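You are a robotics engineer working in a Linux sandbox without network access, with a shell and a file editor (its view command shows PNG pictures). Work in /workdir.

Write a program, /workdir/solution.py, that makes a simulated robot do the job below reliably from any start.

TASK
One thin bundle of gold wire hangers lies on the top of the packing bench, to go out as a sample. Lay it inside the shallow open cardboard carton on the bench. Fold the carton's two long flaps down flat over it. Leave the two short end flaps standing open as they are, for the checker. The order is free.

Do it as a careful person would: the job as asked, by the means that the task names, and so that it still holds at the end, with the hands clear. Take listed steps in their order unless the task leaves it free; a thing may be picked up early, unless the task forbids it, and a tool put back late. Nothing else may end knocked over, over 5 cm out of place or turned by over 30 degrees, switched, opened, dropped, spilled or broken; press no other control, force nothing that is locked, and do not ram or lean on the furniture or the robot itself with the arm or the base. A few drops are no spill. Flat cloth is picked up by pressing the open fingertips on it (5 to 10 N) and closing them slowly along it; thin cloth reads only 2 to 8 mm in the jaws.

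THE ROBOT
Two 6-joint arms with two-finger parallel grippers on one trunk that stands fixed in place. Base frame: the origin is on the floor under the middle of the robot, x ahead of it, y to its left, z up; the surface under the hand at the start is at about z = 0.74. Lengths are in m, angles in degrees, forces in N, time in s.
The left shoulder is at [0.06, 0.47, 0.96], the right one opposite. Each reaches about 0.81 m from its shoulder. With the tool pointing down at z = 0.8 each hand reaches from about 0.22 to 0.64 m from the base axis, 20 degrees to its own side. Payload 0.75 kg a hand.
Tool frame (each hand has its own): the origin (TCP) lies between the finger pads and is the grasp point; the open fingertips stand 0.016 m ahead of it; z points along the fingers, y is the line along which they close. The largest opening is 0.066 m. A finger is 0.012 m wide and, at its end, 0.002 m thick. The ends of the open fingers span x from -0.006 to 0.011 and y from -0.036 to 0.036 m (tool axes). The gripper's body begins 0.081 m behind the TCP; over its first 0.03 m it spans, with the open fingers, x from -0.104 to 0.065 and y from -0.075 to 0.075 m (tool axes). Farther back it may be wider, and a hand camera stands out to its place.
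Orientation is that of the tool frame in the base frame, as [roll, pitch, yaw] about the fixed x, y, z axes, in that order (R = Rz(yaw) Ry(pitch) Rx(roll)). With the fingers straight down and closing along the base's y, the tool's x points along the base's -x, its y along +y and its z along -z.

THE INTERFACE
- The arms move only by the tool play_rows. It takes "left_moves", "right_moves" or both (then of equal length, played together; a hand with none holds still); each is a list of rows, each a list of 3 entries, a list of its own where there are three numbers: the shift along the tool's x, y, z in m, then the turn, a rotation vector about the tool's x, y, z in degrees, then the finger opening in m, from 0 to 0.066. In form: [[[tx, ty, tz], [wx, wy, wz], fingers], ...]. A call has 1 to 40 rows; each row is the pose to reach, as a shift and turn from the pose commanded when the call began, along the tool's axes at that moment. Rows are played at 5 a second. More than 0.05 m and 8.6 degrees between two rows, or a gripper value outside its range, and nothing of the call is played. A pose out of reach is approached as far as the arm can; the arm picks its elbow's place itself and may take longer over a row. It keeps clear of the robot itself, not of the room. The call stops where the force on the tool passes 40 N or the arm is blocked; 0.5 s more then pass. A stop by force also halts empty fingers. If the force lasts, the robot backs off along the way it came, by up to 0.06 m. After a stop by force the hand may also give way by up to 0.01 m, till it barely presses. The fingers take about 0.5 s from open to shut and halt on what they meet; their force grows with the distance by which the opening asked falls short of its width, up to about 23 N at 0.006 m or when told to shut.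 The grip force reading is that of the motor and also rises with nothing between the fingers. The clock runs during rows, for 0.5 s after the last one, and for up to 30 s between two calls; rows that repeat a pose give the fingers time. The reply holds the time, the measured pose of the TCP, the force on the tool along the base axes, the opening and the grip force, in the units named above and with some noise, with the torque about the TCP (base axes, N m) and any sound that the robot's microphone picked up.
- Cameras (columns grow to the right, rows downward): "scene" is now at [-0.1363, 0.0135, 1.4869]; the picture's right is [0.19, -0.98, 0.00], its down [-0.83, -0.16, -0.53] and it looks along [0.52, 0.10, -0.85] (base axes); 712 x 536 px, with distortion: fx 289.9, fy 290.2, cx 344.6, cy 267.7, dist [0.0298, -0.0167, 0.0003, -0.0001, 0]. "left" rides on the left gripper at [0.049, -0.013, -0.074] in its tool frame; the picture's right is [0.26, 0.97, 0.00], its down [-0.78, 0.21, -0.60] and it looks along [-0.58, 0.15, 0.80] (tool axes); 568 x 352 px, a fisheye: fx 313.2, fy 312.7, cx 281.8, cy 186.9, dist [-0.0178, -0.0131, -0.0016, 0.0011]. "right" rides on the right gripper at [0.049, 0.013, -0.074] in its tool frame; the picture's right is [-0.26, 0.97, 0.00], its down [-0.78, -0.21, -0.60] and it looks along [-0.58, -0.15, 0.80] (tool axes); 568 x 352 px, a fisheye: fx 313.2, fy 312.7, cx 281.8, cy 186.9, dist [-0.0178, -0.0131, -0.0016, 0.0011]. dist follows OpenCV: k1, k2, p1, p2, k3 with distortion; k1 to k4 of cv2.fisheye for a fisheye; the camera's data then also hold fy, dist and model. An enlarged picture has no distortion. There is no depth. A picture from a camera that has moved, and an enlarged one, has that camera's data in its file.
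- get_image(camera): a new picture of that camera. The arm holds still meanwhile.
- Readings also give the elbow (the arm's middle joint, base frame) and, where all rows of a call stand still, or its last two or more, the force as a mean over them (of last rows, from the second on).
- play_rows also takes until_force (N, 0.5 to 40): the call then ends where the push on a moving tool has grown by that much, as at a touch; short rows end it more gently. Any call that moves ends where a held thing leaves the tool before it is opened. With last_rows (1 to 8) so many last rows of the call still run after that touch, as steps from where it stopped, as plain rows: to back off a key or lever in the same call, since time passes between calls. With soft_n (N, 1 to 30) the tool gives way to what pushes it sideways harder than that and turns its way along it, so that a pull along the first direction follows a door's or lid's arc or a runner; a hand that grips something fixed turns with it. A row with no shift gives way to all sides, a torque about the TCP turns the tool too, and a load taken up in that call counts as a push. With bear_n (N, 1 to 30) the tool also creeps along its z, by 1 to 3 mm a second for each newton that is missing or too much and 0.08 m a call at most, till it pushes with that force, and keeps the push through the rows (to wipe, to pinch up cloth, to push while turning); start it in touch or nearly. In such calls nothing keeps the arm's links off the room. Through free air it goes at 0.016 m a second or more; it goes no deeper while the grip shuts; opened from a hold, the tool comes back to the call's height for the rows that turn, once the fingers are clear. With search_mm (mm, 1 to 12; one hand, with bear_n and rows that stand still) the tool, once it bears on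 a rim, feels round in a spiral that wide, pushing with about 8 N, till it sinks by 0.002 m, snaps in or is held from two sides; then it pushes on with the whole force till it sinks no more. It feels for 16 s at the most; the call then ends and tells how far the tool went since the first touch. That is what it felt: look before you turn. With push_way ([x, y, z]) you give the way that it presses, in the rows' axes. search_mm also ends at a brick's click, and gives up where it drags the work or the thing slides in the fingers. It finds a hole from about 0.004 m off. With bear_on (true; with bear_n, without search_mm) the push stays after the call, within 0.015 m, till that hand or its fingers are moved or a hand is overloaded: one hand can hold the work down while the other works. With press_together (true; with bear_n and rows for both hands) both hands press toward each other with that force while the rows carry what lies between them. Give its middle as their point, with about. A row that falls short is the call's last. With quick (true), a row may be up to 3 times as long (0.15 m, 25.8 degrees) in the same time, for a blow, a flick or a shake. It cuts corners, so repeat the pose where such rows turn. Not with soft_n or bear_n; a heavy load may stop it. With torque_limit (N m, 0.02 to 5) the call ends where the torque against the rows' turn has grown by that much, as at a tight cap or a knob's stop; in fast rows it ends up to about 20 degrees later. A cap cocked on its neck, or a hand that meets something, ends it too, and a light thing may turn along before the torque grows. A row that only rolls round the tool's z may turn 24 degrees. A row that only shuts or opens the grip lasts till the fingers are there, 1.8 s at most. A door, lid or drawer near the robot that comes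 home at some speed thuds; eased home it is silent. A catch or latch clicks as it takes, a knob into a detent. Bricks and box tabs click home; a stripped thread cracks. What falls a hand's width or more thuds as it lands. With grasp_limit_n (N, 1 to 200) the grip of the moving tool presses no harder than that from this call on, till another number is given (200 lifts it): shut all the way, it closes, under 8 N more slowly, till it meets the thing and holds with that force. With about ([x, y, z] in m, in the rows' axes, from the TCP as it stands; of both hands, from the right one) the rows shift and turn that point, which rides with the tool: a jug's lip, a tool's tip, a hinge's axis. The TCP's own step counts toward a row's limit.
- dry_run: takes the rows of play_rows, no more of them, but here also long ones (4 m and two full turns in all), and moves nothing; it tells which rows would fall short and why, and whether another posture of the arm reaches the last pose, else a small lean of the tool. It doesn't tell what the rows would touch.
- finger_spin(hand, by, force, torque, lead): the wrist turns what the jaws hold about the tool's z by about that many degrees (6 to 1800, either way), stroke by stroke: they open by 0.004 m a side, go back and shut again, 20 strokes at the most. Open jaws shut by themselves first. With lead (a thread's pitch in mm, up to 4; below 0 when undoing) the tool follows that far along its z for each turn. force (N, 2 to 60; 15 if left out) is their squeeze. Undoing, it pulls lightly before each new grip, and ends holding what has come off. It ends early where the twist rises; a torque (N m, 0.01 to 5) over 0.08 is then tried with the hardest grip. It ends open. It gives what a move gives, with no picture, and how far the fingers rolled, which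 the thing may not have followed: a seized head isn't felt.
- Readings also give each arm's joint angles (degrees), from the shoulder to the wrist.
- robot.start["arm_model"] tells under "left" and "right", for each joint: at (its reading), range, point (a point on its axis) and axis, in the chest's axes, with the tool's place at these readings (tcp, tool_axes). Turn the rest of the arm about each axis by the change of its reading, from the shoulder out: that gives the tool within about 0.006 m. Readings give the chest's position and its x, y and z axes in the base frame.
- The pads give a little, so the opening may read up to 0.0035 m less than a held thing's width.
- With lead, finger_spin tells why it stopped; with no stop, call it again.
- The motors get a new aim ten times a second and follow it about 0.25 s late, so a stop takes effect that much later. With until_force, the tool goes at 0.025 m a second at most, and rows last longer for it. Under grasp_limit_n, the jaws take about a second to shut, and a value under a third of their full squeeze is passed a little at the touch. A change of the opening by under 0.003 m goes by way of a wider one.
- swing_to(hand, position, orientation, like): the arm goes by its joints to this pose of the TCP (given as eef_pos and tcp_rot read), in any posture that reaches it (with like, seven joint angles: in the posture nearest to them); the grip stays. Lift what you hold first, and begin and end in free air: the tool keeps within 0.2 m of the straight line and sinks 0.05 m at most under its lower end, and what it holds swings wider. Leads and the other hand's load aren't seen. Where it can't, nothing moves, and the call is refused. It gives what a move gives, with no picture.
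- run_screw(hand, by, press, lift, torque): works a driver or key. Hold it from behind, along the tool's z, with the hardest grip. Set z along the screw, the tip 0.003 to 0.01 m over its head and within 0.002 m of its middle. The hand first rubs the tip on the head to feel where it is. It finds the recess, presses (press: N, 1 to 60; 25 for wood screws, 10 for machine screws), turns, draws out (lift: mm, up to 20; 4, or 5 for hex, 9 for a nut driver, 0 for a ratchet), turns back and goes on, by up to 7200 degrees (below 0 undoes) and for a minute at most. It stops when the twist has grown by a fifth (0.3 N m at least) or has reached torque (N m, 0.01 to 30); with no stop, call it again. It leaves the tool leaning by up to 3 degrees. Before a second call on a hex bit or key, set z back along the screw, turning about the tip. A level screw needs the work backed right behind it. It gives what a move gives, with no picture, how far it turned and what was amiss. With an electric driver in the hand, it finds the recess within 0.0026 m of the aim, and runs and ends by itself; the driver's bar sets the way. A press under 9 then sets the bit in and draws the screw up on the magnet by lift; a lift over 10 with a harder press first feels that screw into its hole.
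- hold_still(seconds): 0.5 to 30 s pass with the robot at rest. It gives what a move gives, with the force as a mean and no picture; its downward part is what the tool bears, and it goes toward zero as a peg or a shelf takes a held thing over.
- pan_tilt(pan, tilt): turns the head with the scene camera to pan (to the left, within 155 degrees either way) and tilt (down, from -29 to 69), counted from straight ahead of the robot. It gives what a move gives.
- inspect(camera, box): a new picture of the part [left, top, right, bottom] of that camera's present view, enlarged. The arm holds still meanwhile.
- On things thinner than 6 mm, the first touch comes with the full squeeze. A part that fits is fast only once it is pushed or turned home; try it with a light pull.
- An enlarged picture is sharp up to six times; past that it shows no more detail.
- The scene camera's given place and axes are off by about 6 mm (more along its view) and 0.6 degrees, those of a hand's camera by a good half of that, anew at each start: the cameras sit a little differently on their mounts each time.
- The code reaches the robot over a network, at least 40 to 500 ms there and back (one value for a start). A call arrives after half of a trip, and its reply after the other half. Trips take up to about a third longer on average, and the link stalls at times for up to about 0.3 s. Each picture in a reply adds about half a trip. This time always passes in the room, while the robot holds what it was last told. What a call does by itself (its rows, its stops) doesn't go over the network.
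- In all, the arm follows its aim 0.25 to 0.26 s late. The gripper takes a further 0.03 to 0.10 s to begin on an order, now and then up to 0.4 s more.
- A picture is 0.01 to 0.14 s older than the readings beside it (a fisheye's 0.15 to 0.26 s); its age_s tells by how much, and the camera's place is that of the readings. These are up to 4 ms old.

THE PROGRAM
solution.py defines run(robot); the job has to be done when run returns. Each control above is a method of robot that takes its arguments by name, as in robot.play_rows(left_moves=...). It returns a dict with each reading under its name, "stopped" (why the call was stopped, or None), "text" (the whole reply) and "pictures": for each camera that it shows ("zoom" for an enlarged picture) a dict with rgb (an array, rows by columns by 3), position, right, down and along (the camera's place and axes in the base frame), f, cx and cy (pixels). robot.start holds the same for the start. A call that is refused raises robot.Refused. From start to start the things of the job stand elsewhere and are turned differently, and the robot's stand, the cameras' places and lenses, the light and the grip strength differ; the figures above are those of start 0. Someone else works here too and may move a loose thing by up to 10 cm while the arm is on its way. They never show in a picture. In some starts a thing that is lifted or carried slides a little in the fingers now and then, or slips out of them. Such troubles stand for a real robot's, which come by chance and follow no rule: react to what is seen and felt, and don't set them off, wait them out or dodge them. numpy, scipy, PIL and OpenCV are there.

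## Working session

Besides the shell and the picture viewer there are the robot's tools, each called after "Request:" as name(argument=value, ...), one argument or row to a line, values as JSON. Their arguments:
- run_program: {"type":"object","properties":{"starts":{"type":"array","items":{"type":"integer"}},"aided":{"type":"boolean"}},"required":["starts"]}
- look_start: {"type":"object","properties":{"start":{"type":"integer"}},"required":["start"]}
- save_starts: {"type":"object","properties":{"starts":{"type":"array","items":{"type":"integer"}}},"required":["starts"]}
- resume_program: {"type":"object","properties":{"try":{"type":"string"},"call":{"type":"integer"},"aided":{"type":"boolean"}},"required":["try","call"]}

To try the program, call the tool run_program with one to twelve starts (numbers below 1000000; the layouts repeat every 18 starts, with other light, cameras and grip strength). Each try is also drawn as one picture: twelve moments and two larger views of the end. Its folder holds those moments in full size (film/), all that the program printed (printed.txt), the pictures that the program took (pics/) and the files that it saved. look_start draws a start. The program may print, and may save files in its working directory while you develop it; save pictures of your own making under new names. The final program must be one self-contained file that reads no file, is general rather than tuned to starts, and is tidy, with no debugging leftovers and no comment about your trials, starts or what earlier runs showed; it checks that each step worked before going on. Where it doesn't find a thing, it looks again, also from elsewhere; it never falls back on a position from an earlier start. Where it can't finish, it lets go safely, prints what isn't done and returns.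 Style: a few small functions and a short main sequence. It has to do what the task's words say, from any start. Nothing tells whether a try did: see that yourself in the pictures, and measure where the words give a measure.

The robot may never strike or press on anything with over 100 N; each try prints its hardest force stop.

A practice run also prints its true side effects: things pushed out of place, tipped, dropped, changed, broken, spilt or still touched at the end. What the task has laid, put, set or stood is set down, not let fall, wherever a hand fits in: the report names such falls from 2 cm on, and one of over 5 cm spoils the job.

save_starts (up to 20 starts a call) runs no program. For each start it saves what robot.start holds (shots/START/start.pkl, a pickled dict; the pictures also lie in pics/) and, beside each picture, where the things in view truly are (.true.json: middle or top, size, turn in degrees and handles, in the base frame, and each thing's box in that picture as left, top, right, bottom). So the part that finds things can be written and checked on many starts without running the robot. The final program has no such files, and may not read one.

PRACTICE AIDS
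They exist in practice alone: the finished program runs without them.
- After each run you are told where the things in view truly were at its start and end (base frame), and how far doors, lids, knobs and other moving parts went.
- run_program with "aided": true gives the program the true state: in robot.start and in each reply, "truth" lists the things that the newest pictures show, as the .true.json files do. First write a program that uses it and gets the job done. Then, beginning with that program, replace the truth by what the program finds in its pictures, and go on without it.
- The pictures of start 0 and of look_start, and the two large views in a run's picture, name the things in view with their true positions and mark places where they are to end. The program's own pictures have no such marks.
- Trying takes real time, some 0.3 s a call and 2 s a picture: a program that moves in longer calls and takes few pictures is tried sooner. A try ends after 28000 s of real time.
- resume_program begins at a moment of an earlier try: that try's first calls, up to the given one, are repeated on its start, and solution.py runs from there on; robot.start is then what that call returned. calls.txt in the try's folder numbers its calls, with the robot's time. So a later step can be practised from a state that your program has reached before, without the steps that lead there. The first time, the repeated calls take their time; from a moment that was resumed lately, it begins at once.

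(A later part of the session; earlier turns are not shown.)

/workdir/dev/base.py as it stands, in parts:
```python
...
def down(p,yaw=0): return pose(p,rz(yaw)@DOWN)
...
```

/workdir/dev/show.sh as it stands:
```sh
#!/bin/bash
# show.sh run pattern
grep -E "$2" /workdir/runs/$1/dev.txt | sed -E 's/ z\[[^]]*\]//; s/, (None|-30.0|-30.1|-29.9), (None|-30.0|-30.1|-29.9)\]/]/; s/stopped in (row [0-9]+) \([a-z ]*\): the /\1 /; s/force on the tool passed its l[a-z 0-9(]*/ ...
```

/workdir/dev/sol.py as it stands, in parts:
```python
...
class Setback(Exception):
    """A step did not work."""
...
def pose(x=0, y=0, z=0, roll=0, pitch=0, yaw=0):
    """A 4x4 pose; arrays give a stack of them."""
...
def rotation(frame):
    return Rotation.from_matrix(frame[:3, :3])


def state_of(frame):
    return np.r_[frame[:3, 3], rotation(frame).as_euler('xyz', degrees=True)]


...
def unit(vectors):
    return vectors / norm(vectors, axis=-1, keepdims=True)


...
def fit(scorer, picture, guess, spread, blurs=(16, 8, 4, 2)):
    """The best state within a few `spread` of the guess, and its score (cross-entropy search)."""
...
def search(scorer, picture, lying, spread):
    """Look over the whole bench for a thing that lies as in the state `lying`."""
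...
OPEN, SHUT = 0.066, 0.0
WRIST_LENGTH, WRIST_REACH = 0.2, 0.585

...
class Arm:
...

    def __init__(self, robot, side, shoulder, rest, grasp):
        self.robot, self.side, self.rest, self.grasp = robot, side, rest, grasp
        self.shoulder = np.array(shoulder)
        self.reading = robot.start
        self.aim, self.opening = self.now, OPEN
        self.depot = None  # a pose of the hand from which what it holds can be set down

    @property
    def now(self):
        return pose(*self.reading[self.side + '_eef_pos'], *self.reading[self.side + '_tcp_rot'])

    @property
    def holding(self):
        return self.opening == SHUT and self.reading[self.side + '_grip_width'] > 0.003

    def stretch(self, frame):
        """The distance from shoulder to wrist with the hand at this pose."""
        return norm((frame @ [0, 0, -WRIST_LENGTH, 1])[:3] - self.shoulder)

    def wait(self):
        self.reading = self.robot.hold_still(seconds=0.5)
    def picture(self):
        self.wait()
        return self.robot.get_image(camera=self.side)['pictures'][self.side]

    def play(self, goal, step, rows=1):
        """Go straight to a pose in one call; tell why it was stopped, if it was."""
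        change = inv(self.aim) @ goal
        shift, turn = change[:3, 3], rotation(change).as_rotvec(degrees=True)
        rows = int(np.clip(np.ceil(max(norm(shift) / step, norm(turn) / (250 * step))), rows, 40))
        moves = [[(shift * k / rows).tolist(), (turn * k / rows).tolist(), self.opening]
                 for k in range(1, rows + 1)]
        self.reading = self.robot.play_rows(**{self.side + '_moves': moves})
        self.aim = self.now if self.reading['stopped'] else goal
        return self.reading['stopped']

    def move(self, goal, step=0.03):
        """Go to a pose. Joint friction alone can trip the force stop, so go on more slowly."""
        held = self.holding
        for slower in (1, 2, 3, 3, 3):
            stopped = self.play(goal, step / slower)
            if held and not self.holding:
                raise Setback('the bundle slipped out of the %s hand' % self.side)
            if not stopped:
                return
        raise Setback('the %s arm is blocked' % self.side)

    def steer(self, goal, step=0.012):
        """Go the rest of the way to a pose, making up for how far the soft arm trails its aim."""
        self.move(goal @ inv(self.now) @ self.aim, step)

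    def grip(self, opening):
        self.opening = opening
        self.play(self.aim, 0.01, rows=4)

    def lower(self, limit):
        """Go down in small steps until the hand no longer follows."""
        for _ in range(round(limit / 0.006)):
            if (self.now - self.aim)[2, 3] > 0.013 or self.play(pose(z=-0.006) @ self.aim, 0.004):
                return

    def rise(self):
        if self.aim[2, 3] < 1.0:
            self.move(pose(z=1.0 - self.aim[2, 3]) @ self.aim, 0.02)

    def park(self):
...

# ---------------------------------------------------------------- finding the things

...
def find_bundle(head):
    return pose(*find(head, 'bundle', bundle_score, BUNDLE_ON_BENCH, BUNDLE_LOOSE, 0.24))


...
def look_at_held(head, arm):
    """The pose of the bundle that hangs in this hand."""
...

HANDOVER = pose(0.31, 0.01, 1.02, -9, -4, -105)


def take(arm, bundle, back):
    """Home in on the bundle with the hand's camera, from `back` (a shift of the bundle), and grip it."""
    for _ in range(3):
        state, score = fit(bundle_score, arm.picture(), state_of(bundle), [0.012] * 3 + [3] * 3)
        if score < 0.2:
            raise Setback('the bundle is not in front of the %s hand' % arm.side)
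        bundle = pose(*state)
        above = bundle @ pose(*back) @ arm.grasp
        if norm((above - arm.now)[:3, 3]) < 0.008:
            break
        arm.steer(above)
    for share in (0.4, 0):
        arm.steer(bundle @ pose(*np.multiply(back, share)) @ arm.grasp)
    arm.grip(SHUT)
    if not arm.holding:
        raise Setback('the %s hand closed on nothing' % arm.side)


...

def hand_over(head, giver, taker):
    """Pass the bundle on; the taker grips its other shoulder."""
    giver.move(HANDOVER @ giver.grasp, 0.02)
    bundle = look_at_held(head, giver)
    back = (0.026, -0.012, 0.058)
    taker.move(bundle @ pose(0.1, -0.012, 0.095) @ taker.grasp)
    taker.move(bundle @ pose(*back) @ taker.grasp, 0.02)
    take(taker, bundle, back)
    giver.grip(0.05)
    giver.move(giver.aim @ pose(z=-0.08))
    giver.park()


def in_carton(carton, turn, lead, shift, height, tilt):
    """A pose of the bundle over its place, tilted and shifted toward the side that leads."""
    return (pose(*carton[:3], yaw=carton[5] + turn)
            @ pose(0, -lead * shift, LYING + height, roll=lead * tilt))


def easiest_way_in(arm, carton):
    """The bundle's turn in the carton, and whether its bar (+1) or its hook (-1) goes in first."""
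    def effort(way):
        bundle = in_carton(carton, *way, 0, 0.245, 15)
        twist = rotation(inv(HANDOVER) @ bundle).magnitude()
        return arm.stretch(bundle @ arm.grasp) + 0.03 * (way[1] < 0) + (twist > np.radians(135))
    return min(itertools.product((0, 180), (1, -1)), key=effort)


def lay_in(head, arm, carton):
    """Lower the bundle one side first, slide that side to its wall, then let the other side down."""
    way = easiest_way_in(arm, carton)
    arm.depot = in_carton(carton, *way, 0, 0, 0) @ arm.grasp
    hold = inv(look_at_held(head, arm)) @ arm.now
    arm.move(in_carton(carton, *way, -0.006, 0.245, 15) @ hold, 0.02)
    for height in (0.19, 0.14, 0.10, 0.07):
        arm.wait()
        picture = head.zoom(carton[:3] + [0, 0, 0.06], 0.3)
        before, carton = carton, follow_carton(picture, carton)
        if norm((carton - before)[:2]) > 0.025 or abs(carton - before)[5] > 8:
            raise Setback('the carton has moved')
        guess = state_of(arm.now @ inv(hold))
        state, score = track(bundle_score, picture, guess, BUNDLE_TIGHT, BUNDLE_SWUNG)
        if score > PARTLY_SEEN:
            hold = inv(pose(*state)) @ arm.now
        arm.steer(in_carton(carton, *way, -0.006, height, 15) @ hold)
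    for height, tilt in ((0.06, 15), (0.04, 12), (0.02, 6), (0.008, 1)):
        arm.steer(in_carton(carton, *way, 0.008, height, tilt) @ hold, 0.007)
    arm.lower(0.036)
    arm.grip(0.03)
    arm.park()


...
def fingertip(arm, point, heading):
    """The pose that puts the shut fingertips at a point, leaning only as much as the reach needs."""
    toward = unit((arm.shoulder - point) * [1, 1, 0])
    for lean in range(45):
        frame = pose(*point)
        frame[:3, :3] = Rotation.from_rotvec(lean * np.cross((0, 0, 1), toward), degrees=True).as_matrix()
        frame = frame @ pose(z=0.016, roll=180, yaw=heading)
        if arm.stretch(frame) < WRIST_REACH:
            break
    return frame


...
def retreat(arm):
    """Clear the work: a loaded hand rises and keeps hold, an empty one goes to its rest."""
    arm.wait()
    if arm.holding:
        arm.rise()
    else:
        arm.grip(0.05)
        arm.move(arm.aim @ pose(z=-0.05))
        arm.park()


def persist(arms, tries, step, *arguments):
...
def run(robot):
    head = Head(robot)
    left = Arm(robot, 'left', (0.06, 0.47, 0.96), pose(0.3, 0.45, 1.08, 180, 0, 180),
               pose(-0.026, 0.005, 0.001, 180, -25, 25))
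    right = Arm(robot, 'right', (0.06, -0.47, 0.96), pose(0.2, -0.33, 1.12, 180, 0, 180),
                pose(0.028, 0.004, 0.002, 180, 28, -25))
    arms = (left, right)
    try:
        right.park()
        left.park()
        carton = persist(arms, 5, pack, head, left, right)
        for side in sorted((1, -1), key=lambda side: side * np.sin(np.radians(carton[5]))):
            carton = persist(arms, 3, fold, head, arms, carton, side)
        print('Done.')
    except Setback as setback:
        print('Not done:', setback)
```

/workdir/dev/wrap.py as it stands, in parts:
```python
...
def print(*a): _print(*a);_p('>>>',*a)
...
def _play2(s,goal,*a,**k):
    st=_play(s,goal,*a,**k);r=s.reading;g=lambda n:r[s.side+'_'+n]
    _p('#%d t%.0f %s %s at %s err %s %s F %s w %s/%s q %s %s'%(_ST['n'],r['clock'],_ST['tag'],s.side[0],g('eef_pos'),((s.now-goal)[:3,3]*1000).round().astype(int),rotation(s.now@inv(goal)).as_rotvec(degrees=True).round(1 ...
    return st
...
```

```bash
cd /workdir/dev; python - <<'E'
s=open('sol.py').read()
def rep(a,b):
    global s
    assert s.count(a)==1,(s.count(a),a)
    s=s.replace(a,b)
def between(a,b,new):
    global s
    i=s.index(a);j=s.index(b,i);s=s[:i]+new+s[j:]
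rep("WRIST_LENGTH, WRIST_REACH = 0.2, 0.585","WRIST_LENGTH = 0.2\nEASY_REACH, FULL_REACH = 0.56, 0.585  # from shoulder to wrist")
between("    def play(self","# ---------------------------------------------------------------- finding",'''    def play(self, goal, step, rows=1):
        """Go straight to a pose in one call; tell whether the call ran to its end."""
        change = inv(self.aim) @ goal
        shift, turn = change[:3, 3], rotation(change).as_rotvec(degrees=True)
        rows = int(np.clip(np.ceil(max(norm(shift) / step, norm(turn) / (250 * step))), rows, 40))
        moves = [[(shift * k / rows).tolist(), (turn * k / rows).tolist(), self.opening]
                 for k in range(1, rows + 1)]
        self.reading = self.robot.play_rows(**{self.side + '_moves': moves})
        arrived = (not self.reading['stopped'] and 'out of reach' not in self.reading['text']
                   and norm((self.now - goal)[:3, 3]) < 0.05)
        self.aim = goal if arrived else self.now
        return arrived

    def move(self, goal, step=0.03):
        """Go to a pose, or as near as the arm reaches. Joint friction alone can trip the
        force stop, so a stopped move is taken up again more slowly."""
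        while self.stretch(goal) > FULL_REACH:
            goal = pose(*0.003 * unit(self.shoulder - goal[:3, 3])) @ goal
        held = self.holding
        for slower in (1, 2, 3, 3):
            arrived = self.play(goal, step / slower)
            if held and not self.holding:
                raise Setback('the bundle slipped out of the %s hand' % self.side)
            if arrived:
                return
        raise Setback('the %s arm is blocked' % self.side)

    def steer(self, goal, step=0.012):
        """Go the rest of the way to a pose, making up for how far the soft arm trails its aim."""
        self.move(goal @ inv(self.now) @ self.aim, step)

    def grip(self, opening):
        self.opening = opening
        for _ in range(3):
            if self.play(self.aim, 0.01, rows=4):
                return

    def lower(self, limit, lag=0.013, step=0.006):
        """Go down in small steps until the hand stays behind by `lag`: it rests on something."""
        for _ in range(round(limit / step)):
            if self.lag > lag or not self.play(pose(z=-step) @ self.aim, 0.004):
                return

    def touch_down(self):
        """Bring the fingertips down to the surface, then take the pressure off them."""
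        free = self.lag
        self.lower(0.024, free + 0.005, 0.003)
        self.move(pose(z=max(0, self.lag - free)) @ self.aim)

    def rise(self):
        if self.aim[2, 3] < 1.0:
            self.move(pose(z=1.0 - self.aim[2, 3]) @ self.aim, 0.02)

    def park(self):
        self.rise()
        self.opening = OPEN
        self.move(self.rest)

    def let_go(self):
        self.grip(0.04)
        self.move(self.aim @ pose(z=-0.07), 0.02)
        self.park()


''')
rep('''    def stretch(self, frame):''','''    @property
    def lag(self):
        """How far the hand stands above its aim."""
        return (self.now - self.aim)[2, 3]

    def stretch(self, frame):''')
between("def take(arm","def in_carton",'''def home_in(arm, bundle, back, height):
    """Find the bundle with the hand's camera from `back` (a shift of the bundle),
    then put the open fingers round its shoulder, `height` over the wires' middle."""
    for _ in range(3):
        state, score = fit(bundle_score, arm.picture(), state_of(bundle), [0.012] * 3 + [3] * 3)
        if score < 0.2:
            raise Setback('the bundle is not in front of the %s hand' % arm.side)
        bundle = pose(*state)
        above = bundle @ pose(*back) @ arm.grasp
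        if norm((above - arm.now)[:3, 3]) < 0.008:
            break
        arm.steer(above)
    arm.steer(bundle @ pose(*np.multiply(back, 0.45)) @ arm.grasp)
    goal = bundle @ pose(z=height) @ arm.grasp
    for _ in range(3):
        arm.steer(goal)
        if norm((goal - arm.now)[:3, 3]) < 0.003:
            break


def clasp(arm):
    arm.grip(SHUT)
    if not arm.holding:
        raise Setback('the %s hand closed on nothing' % arm.side)


def set_down(arm):
    """Take the bundle to the hand's depot, lower it until it rests, and let go."""
    arm.rise()
    arm.move(pose(z=0.22) @ arm.depot, 0.02)
    arm.move(pose(z=0.04) @ arm.depot, 0.012)
    arm.lower(0.09)
    arm.let_go()


def pick_up(head, arms):
    """Lift the bundle by one shoulder. The grip goes right down to the bench,
    since the bundle's weight pries a shallow one open."""
    bundle = find_bundle(head)
    arm = min(arms, key=lambda arm: arm.stretch(bundle @ arm.grasp))
    if arm.stretch(bundle @ arm.grasp) > FULL_REACH:
        raise Setback('the bundle is out of reach')
    arm.move(pose(z=0.2) @ bundle @ arm.grasp)
    arm.opening = 0.055
    arm.move(pose(z=0.057) @ bundle @ arm.grasp, 0.02)
    home_in(arm, bundle, (0, 0, 0.057), 0.009)
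    arm.touch_down()
    clasp(arm)
    arm.depot = arm.aim
    arm.move(pose(z=0.05) @ arm.aim, 0.012)
    arm.move(pose(z=0.2) @ arm.aim, 0.02)
    if look_at_held(head, arm)[2, 2] < np.cos(np.radians(25)):
        set_down(arm)
        raise Setback('the bundle hung askew')


def hand_over(head, giver, taker):
    """Pass the bundle on; the taker grips its other shoulder."""
    giver.move(HANDOVER @ giver.grasp, 0.02)
    bundle = look_at_held(head, giver)
    back = (0.026, -0.012, 0.059)
    taker.move(bundle @ pose(0.1, -0.012, 0.096) @ taker.grasp)
    taker.move(bundle @ pose(*back) @ taker.grasp, 0.02)
    home_in(taker, bundle, back, -0.003)
    clasp(taker)
    giver.let_go()


''')
between("def easiest_way_in","    arm.move(in_carton(carton, *way, -0.006, 0.245",'''def easiest_way_in(arm, hold, carton):
    """The bundle's turn in the carton, and whether its bar (+1) or its hook (-1) goes in first."""
    def effort(way):
        high, low = in_carton(carton, *way, 0, HOVER, 15), in_carton(carton, *way, 0, 0, 5)
        twisted = rotation(inv(HANDOVER) @ low).magnitude() > np.radians(135)
        return max(arm.stretch(high @ hold), arm.stretch(low @ hold)) + 0.015 * (way[1] < 0) + twisted
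    return min(itertools.product((0, 180), (1, -1)), key=effort)


def lay_in(head, arm, carton):
    """Lower the bundle one side first, slide that side to its wall, then let the other side down."""
    hold = inv(look_at_held(head, arm)) @ arm.now
    way = easiest_way_in(arm, hold, carton)
    arm.depot = in_carton(carton, *way, 0, 0, 0) @ arm.grasp
''')
rep("-0.006, 0.245, 15","-0.006, HOVER, 15")
rep("HANDOVER = pose(0.31, 0.01, 1.02, -9, -4, -105)","HANDOVER = pose(0.31, 0.01, 1.02, -9, -4, -105)  # of the bundle, where both hands reach it\nHOVER = 0.245  # at this height over its place the tilted bundle clears the flaps")
rep("(0.02, 6), (0.008, 1)):","(0.022, 5)):")
rep("""    arm.lower(0.036)
    arm.grip(0.03)
    arm.park()
""","""    arm.lower(0.054)
    arm.let_go()
""")
rep("if arm.stretch(frame) < WRIST_REACH:","if arm.stretch(frame) < EASY_REACH:")
rep("for lean in range(45):","for lean in range(30):")
rep("""    else:
        arm.grip(0.05)
        arm.move(arm.aim @ pose(z=-0.05))
        arm.park()
""","""    elif arm.aim is not arm.rest:
        arm.let_go()
""")
rep("0.005, 0.001, 180","0.005, 0, 180");rep("0.004, 0.002, 180","0.004, 0, 180")
open('sol.py','w').write(s)
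w=open('wrap.py').read()
w=w.replace("'take',","'home_in','clasp','touch_down','let_go',").replace("('STOP '+st[:75]) if st else ''","'' if st else 'STOP '+(r['stopped'] or 'short '+' '.join(l for l in r['text'].split('\\n') if 'out of reach' in l)[50:])[:75]")
open('wrap.py','w').write(w)
E
cat sol.py wrap.py > ../solution.py; cd ..; python -c "import solution"
cat > dev/sum.sh <<'E'
#!/bin/bash
# one short summary for each try of a run
for d in /workdir/runs/$1_start*; do r=$(basename $d); echo "== $r"
/workdir/dev/show.sh $r 'STOP|>>>' 200
python3 - $d/dev.txt <<'P'
import re,sys
L=open(sys.argv[1]).read().split('\n')
def w(tag,side):
    return [re.search(r' w (\S+)',l).group(1) for l in L if re.match(r'#\d+ t\d+ %s %s at'%(tag,side),l)]
sc=[];tag=''
for l in L:
    m=re.match(r'\s+#\d+ pic \w+ (\S+)',l)
    if m: tag=m.group(1).split('/')[-1];sc.append(' '+tag[:6]+':')
    m=re.search(r'(carton|bundle) score (\S+)',l)
    if m: sc.append(m.group(1)[0]+m.group(2).replace('0.','.'))
print('  wl',w('hand_over','l')[:1],'wr',w('lay_in','r')[:1],'minelbow',min([int(re.search(r'q \[ *\S+ +\S+ +(\S+)',l).group(1)) for l in L if re.match(r'#\d+ t\d+ lay_in\S* r at',l)] or [0]),'maxF',max(round(sum(int(x)**2 for x in re.search(r'F \[([^]]*)',l).group(1).split())**.5) for l in L if re.match(r'#\d+ t',l)))
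print('  '+''.join(sc))
P
done
E
chmod +x dev/sum.sh
```

```text
(no output)
```

Request:
run_program(
  starts=[37,47,52,45],
  aided=true,
)

```text
start 37: the program ran to its end; ended at 228 s after 113 calls; force stops 1, the hardest at 46 N; side effects: none; picture: runs/016_start37/film.png
truly, at the start (base frame, m): thin hanger bundle middle [0.378, 0.453, 0.754], turned -90.0 degrees; sample carton top [0.492, -0.063, 0.748], turned -71.0 degrees; sample carton back flap middle [0.597, -0.028, 0.864], turned to -10.0 degrees (shut 90.0, open 0.0); sample carton front flap middle [0.379, -0.101, 0.862], turned to -20.0 degrees (shut 90.0, open 0.0); sample carton left flap middle [0.417, 0.159, 0.853], turned to -30.0 degrees (shut 90.0, open 0.0); marker pen middle [0.41, 0.255, 0.749], turned -35.0 degrees; rubber stamp middle [0.5, 0.25, 0.779], turned -90.0 degrees; sample carton middle [0.492, -0.063, 0.777], turned -71.0 degrees; lot card middle [0.415, 0.385, 0.74], turned -87.0 degrees; print key middle [0.659, 0.262, 0.832], slid to -0.0 (shut 0.0, open 0.003); sample carton right flap middle [0.567, -0.285, 0.853], turned to -30.0 degrees (shut 90.0, open 0.0); printer power switch middle [0.658, 0.327, 0.834], slid to 0.0 (shut 0.0, open 0.016); sponge middle [0.53, 0.435, 0.756]; old returns label middle [0.45, -0.51, 1.011], turned -86.0 degrees; wire hanger middle [0.725, -0.035, 0.887], turned -90.0 degrees
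truly, at the end (base frame, m): thin hanger bundle middle [0.501, -0.06, 0.761], turned -71.0 degrees; sample carton back flap middle [0.552, -0.044, 0.817], turned to 89.7 degrees (shut 90.0, open 0.0); sample carton front flap middle [0.447, -0.079, 0.817], turned to 90.0 degrees (shut 90.0, open 0.0); old returns label middle [0.45, -0.51, 1.011], turned -86.0 degrees; lot card middle [0.414, 0.385, 0.74], turned -87.0 degrees; sample carton left flap middle [0.424, 0.16, 0.853], turned to -30.0 degrees (shut 90.0, open 0.0); sponge middle [0.53, 0.435, 0.756]; marker pen middle [0.41, 0.255, 0.749], turned -35.0 degrees; rubber stamp middle [0.5, 0.25, 0.779], turned -90.0 degrees
truly, parts that move: sample carton back flap turns from 90 (shut) to 0 (open) degrees: -10 at the start, -17.8 to 90.1 on the way, 89.7 at the end; sample carton front flap turns from 90 (shut) to 0 (open) degrees: -20 at the start, -20 to 90.3 on the way, 90 at the end; sample carton left flap turns from 90 (shut) to 0 (open) degrees: -30 at the start, -30 to -29.9 on the way, -30 at the end; print key slides from 0 (shut) to 3 (open) mm: -0 at the start, -0 to -0 on the way, -0 at the end; sample carton right flap turns from 90 (shut) to 0 (open) degrees: -30 at the start, -30.1 to -30 on the way, -30.1 at the end; printer power switch slides from 0 (shut) to 16 (open) mm: 0 at the start, 0 to 0 on the way, 0 at the end; label drawer slides from 0 (shut) to 340 (open) mm: 0 at the start, 0 to 0 on the way, 0 at the end; printer lid turns from 0 (shut) to 105 (open) degrees: -0 at the start, -0 to -0 on the way, -0 at the end
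Done.

start 47: the program ran to its end; ended at 214 s after 104 calls; force stops 0; side effects: none; picture: runs/016_start47/film.png
truly, at the start (base frame, m): thin hanger bundle middle [0.428, 0.503, 0.754], turned -90.0 degrees; sample carton top [0.459, -0.129, 0.748], turned 150.0 degrees; sample carton back flap middle [0.403, -0.225, 0.864], turned to -10.0 degrees (shut 90.0, open 0.0); sample carton front flap middle [0.519, -0.026, 0.862], turned to -20.0 degrees (shut 90.0, open 0.0); sample carton right flap middle [0.257, -0.011, 0.853], turned to -30.0 degrees (shut 90.0, open 0.0); old returns label middle [0.5, -0.46, 1.011], turned -86.0 degrees; marker pen middle [0.46, 0.305, 0.749], turned -35.0 degrees; rubber stamp middle [0.55, 0.3, 0.779], turned -90.0 degrees; sample carton middle [0.459, -0.129, 0.777], turned 150.0 degrees; sample carton left flap middle [0.661, -0.248, 0.853], turned to -30.0 degrees (shut 90.0, open 0.0); lot card middle [0.465, 0.435, 0.74], turned -87.0 degrees
truly, at the end (base frame, m): thin hanger bundle middle [0.469, -0.134, 0.761], turned 149.0 degrees; sample carton back flap middle [0.429, -0.179, 0.817], turned to 90.0 degrees (shut 90.0, open 0.0); sample carton front flap middle [0.486, -0.084, 0.817], turned to 89.7 degrees (shut 90.0, open 0.0); old returns label middle [0.5, -0.46, 1.011], turned -86.0 degrees; lot card middle [0.465, 0.435, 0.74], turned -87.0 degrees; marker pen middle [0.46, 0.305, 0.749], turned -35.0 degrees; sample carton right flap middle [0.256, -0.012, 0.853], turned to -30.1 degrees (shut 90.0, open 0.0); rubber stamp middle [0.55, 0.3, 0.779], turned -90.0 degrees; sponge middle [0.58, 0.485, 0.756]
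truly, parts that move: sample carton back flap turns from 90 (shut) to 0 (open) degrees: -10 at the start, -10 to 90.3 on the way, 90 at the end; sample carton front flap turns from 90 (shut) to 0 (open) degrees: -20 at the start, -20.7 to 90.2 on the way, 89.7 at the end; sample carton right flap turns from 90 (shut) to 0 (open) degrees: -30 at the start, -30.1 to -30 on the way, -30.1 at the end; sample carton left flap turns from 90 (shut) to 0 (open) degrees: -30 at the start, -30.1 to -30 on the way, -30.1 at the end; printer power switch slides from 0 (shut) to 16 (open) mm: 0 at the start, 0 to 0 on the way, 0 at the end; print key slides from 0 (shut) to 3 (open) mm: -0 at the start, -0 to -0 on the way, -0 at the end
Done.

start 52: the program ran to its end; ended at 208 s after 105 calls; force stops 0; side effects: none; picture: runs/016_start52/film.png
truly, at the start (base frame, m): thin hanger bundle middle [0.428, 0.503, 0.754], turned -90.0 degrees; sample carton top [0.447, -0.008, 0.748], turned 130.0 degrees; sample carton back flap middle [0.362, -0.079, 0.864], turned to -10.0 degrees (shut 90.0, open 0.0); sample carton front flap middle [0.538, 0.068, 0.862], turned to -20.0 degrees (shut 90.0, open 0.0); sample carton right flap middle [0.297, 0.172, 0.853], turned to -30.0 degrees (shut 90.0, open 0.0); sample carton middle [0.447, -0.008, 0.777], turned 130.0 degrees; marker pen middle [0.46, 0.305, 0.749], turned -35.0 degrees; rubber stamp middle [0.55, 0.3, 0.779], turned -90.0 degrees; sample carton left flap middle [0.597, -0.188, 0.853], turned to -30.0 degrees (shut 90.0, open 0.0); old returns label middle [0.5, -0.46, 1.011], turned -86.0 degrees; lot card middle [0.465, 0.435, 0.74], turned -87.0 degrees
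truly, at the end (base frame, m): thin hanger bundle middle [0.462, -0.001, 0.761], turned -50.0 degrees; sample carton back flap middle [0.416, -0.035, 0.817], turned to 90.0 degrees (shut 90.0, open 0.0); sample carton front flap middle [0.5, 0.037, 0.817], turned to 89.8 degrees (shut 90.0, open 0.0); old returns label middle [0.5, -0.46, 1.011], turned -86.0 degrees; sample carton right flap middle [0.306, 0.18, 0.853], turned to -30.1 degrees (shut 90.0, open 0.0); lot card middle [0.465, 0.435, 0.74], turned -87.0 degrees; marker pen middle [0.46, 0.305, 0.749], turned -35.0 degrees; rubber stamp middle [0.55, 0.3, 0.779], turned -90.0 degrees; sponge middle [0.58, 0.485, 0.756]
truly, parts that move: sample carton back flap turns from 90 (shut) to 0 (open) degrees: -10 at the start, -10 to 90.1 on the way, 90 at the end; sample carton front flap turns from 90 (shut) to 0 (open) degrees: -20 at the start, -20 to 90.1 on the way, 89.8 at the end; sample carton right flap turns from 90 (shut) to 0 (open) degrees: -30 at the start, -30.1 to -30 on the way, -30.1 at the end; sample carton left flap turns from 90 (shut) to 0 (open) degrees: -30 at the start, -30.1 to -30 on the way, -30.1 at the end; printer power switch slides from 0 (shut) to 16 (open) mm: 0 at the start, 0 to 0 on the way, 0 at the end; print key slides from 0 (shut) to 3 (open) mm: -0 at the start, -0 to -0 on the way, -0 at the end; printer lid turns from 0 (shut) to 105 (open) degrees: -0 at the start, -0 to -0 on the way, -0 at the end
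Done.

start 45: the program ran to its end; ended at 231 s after 110 calls; force stops 0; side effects: none; picture: runs/016_start45/film.png
truly, at the start (base frame, m): thin hanger bundle middle [0.378, 0.503, 0.754], turned -90.0 degrees; sample carton top [0.44, -0.05, 0.748], turned -47.0 degrees; sample carton back flap middle [0.521, 0.026, 0.864], turned to -10.0 degrees (shut 90.0, open 0.0); sample carton front flap middle [0.353, -0.131, 0.862], turned to -20.0 degrees (shut 90.0, open 0.0); sample carton left flap middle [0.281, 0.122, 0.853], turned to -30.0 degrees (shut 90.0, open 0.0); marker pen middle [0.41, 0.305, 0.749], turned -35.0 degrees; rubber stamp middle [0.5, 0.3, 0.779], turned -90.0 degrees; sample carton middle [0.44, -0.05, 0.777], turned -47.0 degrees; sample carton right flap middle [0.599, -0.222, 0.853], turned to -30.0 degrees (shut 90.0, open 0.0); print key middle [0.659, 0.312, 0.832], slid to -0.0 (shut 0.0, open 0.003); lot card middle [0.415, 0.435, 0.74], turned -87.0 degrees; printer power switch middle [0.658, 0.377, 0.834], slid to 0.0 (shut 0.0, open 0.016); sponge middle [0.53, 0.485, 0.756]; label printer middle [0.7, 0.34, 0.784], turned -90.0 degrees; wire hanger middle [0.725, 0.015, 0.887], turned -90.0 degrees; printer lid middle [0.739, 0.338, 0.833], turned to -0.0 degrees (shut 0.0, open 105.0)
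truly, at the end (base frame, m): thin hanger bundle middle [0.45, -0.05, 0.761], turned -46.0 degrees; sample carton back flap middle [0.484, -0.011, 0.817], turned to 89.6 degrees (shut 90.0, open 0.0); sample carton front flap middle [0.403, -0.086, 0.817], turned to 90.0 degrees (shut 90.0, open 0.0); old returns label middle [0.45, -0.46, 1.011], turned -86.0 degrees; lot card middle [0.415, 0.435, 0.74], turned -87.0 degrees; marker pen middle [0.41, 0.305, 0.749], turned -35.0 degrees; sample carton left flap middle [0.284, 0.123, 0.853], turned to -30.1 degrees (shut 90.0, open 0.0); sponge middle [0.53, 0.485, 0.756]; rubber stamp middle [0.5, 0.3, 0.779], turned -90.0 degrees; sealed cardboard box middle [0.548, -0.522, 0.942], turned -92.0 degrees; printer power switch middle [0.658, 0.377, 0.834], slid to 0.0 (shut 0.0, open 0.016)
truly, parts that move: sample carton back flap turns from 90 (shut) to 0 (open) degrees: -10 at the start, -21.5 to 90.1 on the way, 89.6 at the end; sample carton front flap turns from 90 (shut) to 0 (open) degrees: -20 at the start, -20.1 to 90.3 on the way, 90 at the end; sample carton left flap turns from 90 (shut) to 0 (open) degrees: -30 at the start, -30.1 to -30 on the way, -30.1 at the end; sample carton right flap turns from 90 (shut) to 0 (open) degrees: -30 at the start, -30.1 to -30 on the way, -30.1 at the end; print key slides from 0 (shut) to 3 (open) mm: -0 at the start, -0 to -0 on the way, -0 at the end; printer power switch slides from 0 (shut) to 16 (open) mm: 0 at the start, 0 to 0 on the way, 0 at the end; printer lid turns from 0 (shut) to 105 (open) degrees: -0 at the start, -0 to -0 on the way, -0 at the end; label drawer slides from 0 (shut) to 340 (open) mm: 0 at the start, 0 to 0 on the way, 0 at the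 end
Done.
```

```bash
cd /workdir; dev/sum.sh 016
```

```text
== 016_start37
#25 t48 pick_up/clasp/grip l at [0.3838, 0.4742, 0.7566] err [0 -7 6] [-1.4 -0.3 -0.8] F [5 0 0] w 0.0345/0.0 q [-17 24 133 60 32 44] STOP row 1 force| B [0.367, 0.447, 0.754] -91.0 tilt 0 C [0.492, -
>>> Done.
  wl ['0.0085/22.2'] wr ['0.008/23.0'] minelbow 70 maxF 32
   find: find:c.77 is_lai:c.78b.01b.01 find: find:b.72 home_i:b.67 look_a:b.65 look_a:b.61 home_i:b.34 home_i:b.34 home_i:b.33 look_a:b.61 lay_in:c.64b.63 lay_in:c.68b.64 lay_in:c.67b.63 lay_in:c.67b.46 is_lai:c.78b.03b.19 fold:c.78 fold:c.69 fold:c.69 fold:c.71
== 016_start45
>>> Done.
  wl ['0.0085/23.3'] wr ['0.0073/22.9'] minelbow 42 maxF 32
   find: find:c.73 is_lai:c.75b.00b.01 find: find:b.63 home_i:b.61 home_i:b.62 look_a:b.48 look_a:b.53 home_i:b.42 home_i:b.38 look_a:b.56 lay_in:c.64b.44 lay_in:c.65b.39 lay_in:c.63b.37 lay_in:c.68b.35 is_lai:c.74b.02b.28 fold:c.75 fold:c.67 fold:c.67 fold:c.67
== 016_start47
>>> Done.
  wl ['0.0086/20.1'] wr ['0.0084/20.5'] minelbow 76 maxF 33
   find: find:c.59 is_lai:c.60b.00b.01 find: find:b.61 home_i:b.65 look_a:b.53 look_a:b.56 home_i:b.35 home_i:b.34 look_a:b.56 lay_in:c.46b.42 lay_in:c.40b.37 lay_in:c.56b.42 lay_in:c.58b.45 is_lai:c.60b.20b.65 fold:c.60 fold:c.54 fold:c.54 fold:c.60
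== 016_start52
>>> Done.
  wl ['0.009/26.1'] wr ['0.0073/25.6'] minelbow 42 maxF 37
   find: find:c.75 is_lai:c.76b.01b.01 find: find:b.69 home_i:b.64 home_i:b.62 look_a:b.64 look_a:b.63 home_i:b.38 home_i:b.39 look_a:b.60 lay_in:c.64b.66 lay_in:c.67b.64 lay_in:c.66b.63 lay_in:c.63b.35 is_lai:c.74b.02b.24 fold:c.74 fold:c.71 fold:c.70 fold:c.71
```

```bash
cd /workdir; for s in 37 47 52 45; do dev/show.sh 016_start$s 'pick_up/(home_in|touch_down|clasp).* l at' 175; done
```

```text
#14 t38 pick_up/home_in l at [0.3886, 0.4796, 0.7937] err [3 -3 5] [-0.9 -0.8 -0.2] F [3 2 6] w 0.0548/0.2 q [-17 17 133 51 35 55] 
#15 t39 pick_up/home_in l at [0.3881, 0.4775, 0.7756] err [4 -4 5] [-1.2 -1. -0.2] F [3 1 6] w 0.0548/0.0 q [-17 20 133 56 33 49] 
#16 t40 pick_up/touch_down/lower l at [0.3879, 0.4774, 0.772] err [4 -4 5] [-1.2 -1.1 -0. ] F [2 1 6] w 0.0548/0.1 q [-17 21 133 58 32 48] 
#17 t41 pick_up/touch_down/lower l at [0.3869, 0.4773, 0.7682] err [3 -4 4] [-1.2 -0.9 0.1] F [0 1 7] w 0.0548/0.0 q [-17 22 133 58 32 47] 
#18 t42 pick_up/touch_down/lower l at [0.3865, 0.4771, 0.7644] err [2 -4 3] [-1.3 -0.8 0.1] F [-2 1 7] w 0.0548/0.1 q [-17 22 133 59 32 46] 
#19 t43 pick_up/touch_down/lower l at [0.3864, 0.4769, 0.7615] err [2 -5 3] [-1.2 -0.9 0.1] F [0 1 6] w 0.0548/0.0 q [-17 23 133 60 32 45] 
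#20 t44 pick_up/touch_down/lower l at [0.3857, 0.4768, 0.7582] err [2 -5 3] [-1.3 -0.7 0.1] F [-5 0 7] w 0.0548/0.0 q [-17 24 133 61 31 44] 
#21 t45 pick_up/touch_down/lower l at [0.3861, 0.4769, 0.7569] err [2 -5 5] [-1.3 -0.8 -0. ] F [-9 2 16] w 0.0558/1.6 q [-17 24 133 62 31 43] 
#22 t46 pick_up/touch_down/lower l at [0.3867, 0.4772, 0.7566] err [3 -4 7] [-1.3 -1.1 -0.1] F [-11 4 24] w 0.0567/3.1 q [-18 24 133 62 31 43] 
#23 t46 pick_up/touch_down/lower l at [0.3867, 0.4774, 0.7565] err [3 -4 10] [-1.4 -1.1 0.1] F [-17 0 27] w 0.0568/3.2 q [-18 24 133 62 31 43] 
#24 t47 pick_up/touch_down l at [0.386, 0.4773, 0.7565] err [2 -4 5] [-1.6 -0.5 0.7] F [-10 1 17] w 0.0553/0.8 q [-18 24 133 62 31 44] 
#25 t48 pick_up/clasp/grip l at [0.3838, 0.4742, 0.7566] err [0 -7 6] [-1.4 -0.3 -0.8] F [5 0 0] w 0.0345/0.0 q [-17 24 133 60 32 44] STOP row 1 force| B [0.367, 0.447, 0.754]
#26 t50 pick_up/clasp/grip l at [0.3819, 0.4736, 0.7566] err [-2 -1 0] [-0.2 0.4 -0. ] F [2 0 0] w 0.0069/23.2 q [-17 24 133 60 32 45] | B [0.37, 0.449, 0.754] -91.0 tilt 0 C 
#14 t40 pick_up/home_in l at [0.4356, 0.5235, 0.7851] err [2 -6 3] [-1.1 -0.7 -0.3] F [2 1 6] w 0.0549/0.1 q [-22 26 118 41 42 60] 
#15 t41 pick_up/home_in l at [0.4329, 0.5253, 0.7662] err [-1 -7 1] [-1.2 0. -0.3] F [-7 -3 6] w 0.0549/0.0 q [-22 28 118 42 40 59] 
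#16 t42 pick_up/home_in l at [0.4353, 0.5271, 0.7668] err [-2 -7 0] [-1.1 0.1 -0.4] F [-10 -5 6] w 0.0549/0.1 q [-22 28 118 42 40 58] 
#17 t43 pick_up/touch_down/lower l at [0.4357, 0.5269, 0.7651] err [-1 -7 1] [-1.2 0.1 -0.4] F [-6 -2 6] w 0.0549/0.1 q [-22 29 118 43 40 57] 
#18 t43 pick_up/touch_down/lower l at [0.4356, 0.5269, 0.7618] err [-1 -7 1] [-1.3 0.2 -0.3] F [-10 -2 7] w 0.0549/0.0 q [-22 29 118 43 40 57] 
#19 t44 pick_up/touch_down/lower l at [0.4362, 0.5272, 0.759] err [-1 -7 1] [-1.3 0.2 -0.3] F [-8 -4 7] w 0.0549/0.1 q [-22 30 117 44 39 57] 
#20 t45 pick_up/touch_down/lower l at [0.4369, 0.5274, 0.7574] err [0 -6 3] [-1.2 -0.1 -0.3] F [-9 -3 12] w 0.0554/0.6 q [-22 30 117 44 39 56] 
#21 t46 pick_up/touch_down/lower l at [0.4373, 0.5277, 0.7573] err [0 -6 6] [-1.3 -0.2 -0.2] F [-10 -2 19] w 0.0559/2.7 q [-22 30 117 44 39 56] 
#22 t47 pick_up/touch_down l at [0.4369, 0.5277, 0.7572] err [0 -6 0] [-1.5 0.1 0.1] F [-8 -3 7] w 0.0555/1.2 q [-22 30 117 44 39 56] 
#23 t48 pick_up/clasp/grip l at [0.436, 0.5273, 0.7572] err [-1 -6 0] [-1.3 0.2 0. ] F [-6 -2 6] w 0.0069/19.6 q [-22 30 117 44 39 56] | B [0.431, 0.504, 0.754] -90.0 tilt 0 C
#14 t38 pick_up/home_in l at [0.4343, 0.5292, 0.8121] err [3 -1 2] [-1. -0.1 -0.2] F [4 2 4] w 0.0549/0.0 q [-22 21 119 38 43 65] 
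#17 t42 pick_up/home_in l at [0.4341, 0.5286, 0.7822] err [2 -2 3] [-1. -0.4 -0.2] F [3 2 6] w 0.0549/0.1 q [-22 25 120 43 39 58] 
#18 t42 pick_up/home_in l at [0.4325, 0.5278, 0.7631] err [-2 -4 2] [-1.2 -0.2 -0. ] F [-5 -1 6] w 0.0549/0.0 q [-22 28 120 45 37 56] 
#19 t43 pick_up/home_in l at [0.4353, 0.5291, 0.7623] err [-3 -4 -1] [-1.2 0. 0.2] F [-10 -2 4] w 0.0549/0.0 q [-22 28 119 45 37 56] 
#20 t44 pick_up/touch_down/lower l at [0.4363, 0.5288, 0.7604] err [-2 -4 0] [-1.1 0.1 0.2] F [-10 -3 7] w 0.0549/0.1 q [-22 29 119 45 36 56] 
#21 t45 pick_up/touch_down/lower l at [0.4364, 0.5288, 0.7582] err [-2 -4 1] [-1.1 0.1 0.3] F [-9 -2 7] w 0.0549/0.1 q [-22 29 119 45 36 56] 
#22 t46 pick_up/touch_down/lower l at [0.4364, 0.5286, 0.7555] err [-2 -5 1] [-1.1 0.1 0.3] F [-11 -2 6] w 0.0549/0.0 q [-22 30 119 46 36 56] 
#23 t46 pick_up/touch_down/lower l at [0.4369, 0.5285, 0.7544] err [-1 -5 3] [-1.1 -0. 0.1] F [-13 -2 12] w 0.0551/1.0 q [-22 30 119 46 36 55] 
#24 t47 pick_up/touch_down/lower l at [0.4374, 0.5287, 0.7542] err [-1 -5 6] [-1.2 -0.3 0. ] F [-12 -1 19] w 0.0561/3.0 q [-22 30 119 46 36 54] 
#25 t48 pick_up/touch_down l at [0.4369, 0.5287, 0.7542] err [-1 -5 -1] [-1.3 0.1 0.5] F [-8 0 5] w 0.0554/0.4 q [-22 30 119 46 36 55] 
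#26 t50 pick_up/clasp/grip l at [0.4362, 0.5277, 0.7541] err [-2 -6 -1] [-1.3 0.4 -0.2] F [-11 -4 3] w 0.007/26.3 q [-22 30 119 46 36 56] | B [0.431, 0.504, 0.754] -90.0 tilt 
#14 t41 pick_up/home_in l at [0.3794, 0.5378, 0.8077] err [4 -3 4] [-0.6 -0.9 -0.2] F [4 3 8] w 0.0549/0.0 q [-26 15 130 39 40 54] 
#17 t44 pick_up/home_in l at [0.3763, 0.5352, 0.7755] err [1 -6 2] [-1.2 -0.3 -0.3] F [-5 -3 7] w 0.0549/0.1 q [-26 21 130 43 36 48] 
#18 t46 pick_up/home_in l at [0.3784, 0.5371, 0.7597] err [-1 -7 2] [-1.3 -0.1 0.1] F [-8 -4 8] w 0.0549/0.0 q [-26 24 130 46 34 44] 
#19 t46 pick_up/touch_down/lower l at [0.3787, 0.5374, 0.7566] err [0 -7 2] [-1.4 -0. 0. ] F [-11 -5 8] w 0.0549/0.1 q [-26 24 130 47 33 44] 
#20 t47 pick_up/touch_down/lower l at [0.3789, 0.5373, 0.7535] err [0 -7 2] [-1.3 -0.1 0.1] F [-7 -4 7] w 0.0549/0.1 q [-26 25 130 48 33 43] 
#21 t48 pick_up/touch_down/lower l at [0.3793, 0.538, 0.7532] err [0 -7 4] [-1.4 -0.2 0.2] F [-10 -3 16] w 0.0559/1.7 q [-26 25 130 48 33 42] 
#22 t49 pick_up/touch_down/lower l at [0.3798, 0.5382, 0.7529] err [1 -6 7] [-1.5 -0.5 0.2] F [-14 0 25] w 0.0567/3.7 q [-26 25 130 48 33 42] 
#23 t50 pick_up/touch_down l at [0.3794, 0.5383, 0.753] err [0 -6 2] [-1.5 -0.1 0.5] F [-9 -2 13] w 0.056/1.8 q [-26 25 130 48 33 43] 
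#24 t52 pick_up/clasp/grip l at [0.3793, 0.5376, 0.7528] err [0 -7 2] [-1.5 -0.2 -0.2] F [-9 -4 9] w 0.0069/22.8 q [-26 25 129 48 33 42] | B [0.382, 0.505, 0.754] -90.0 tilt 0
```

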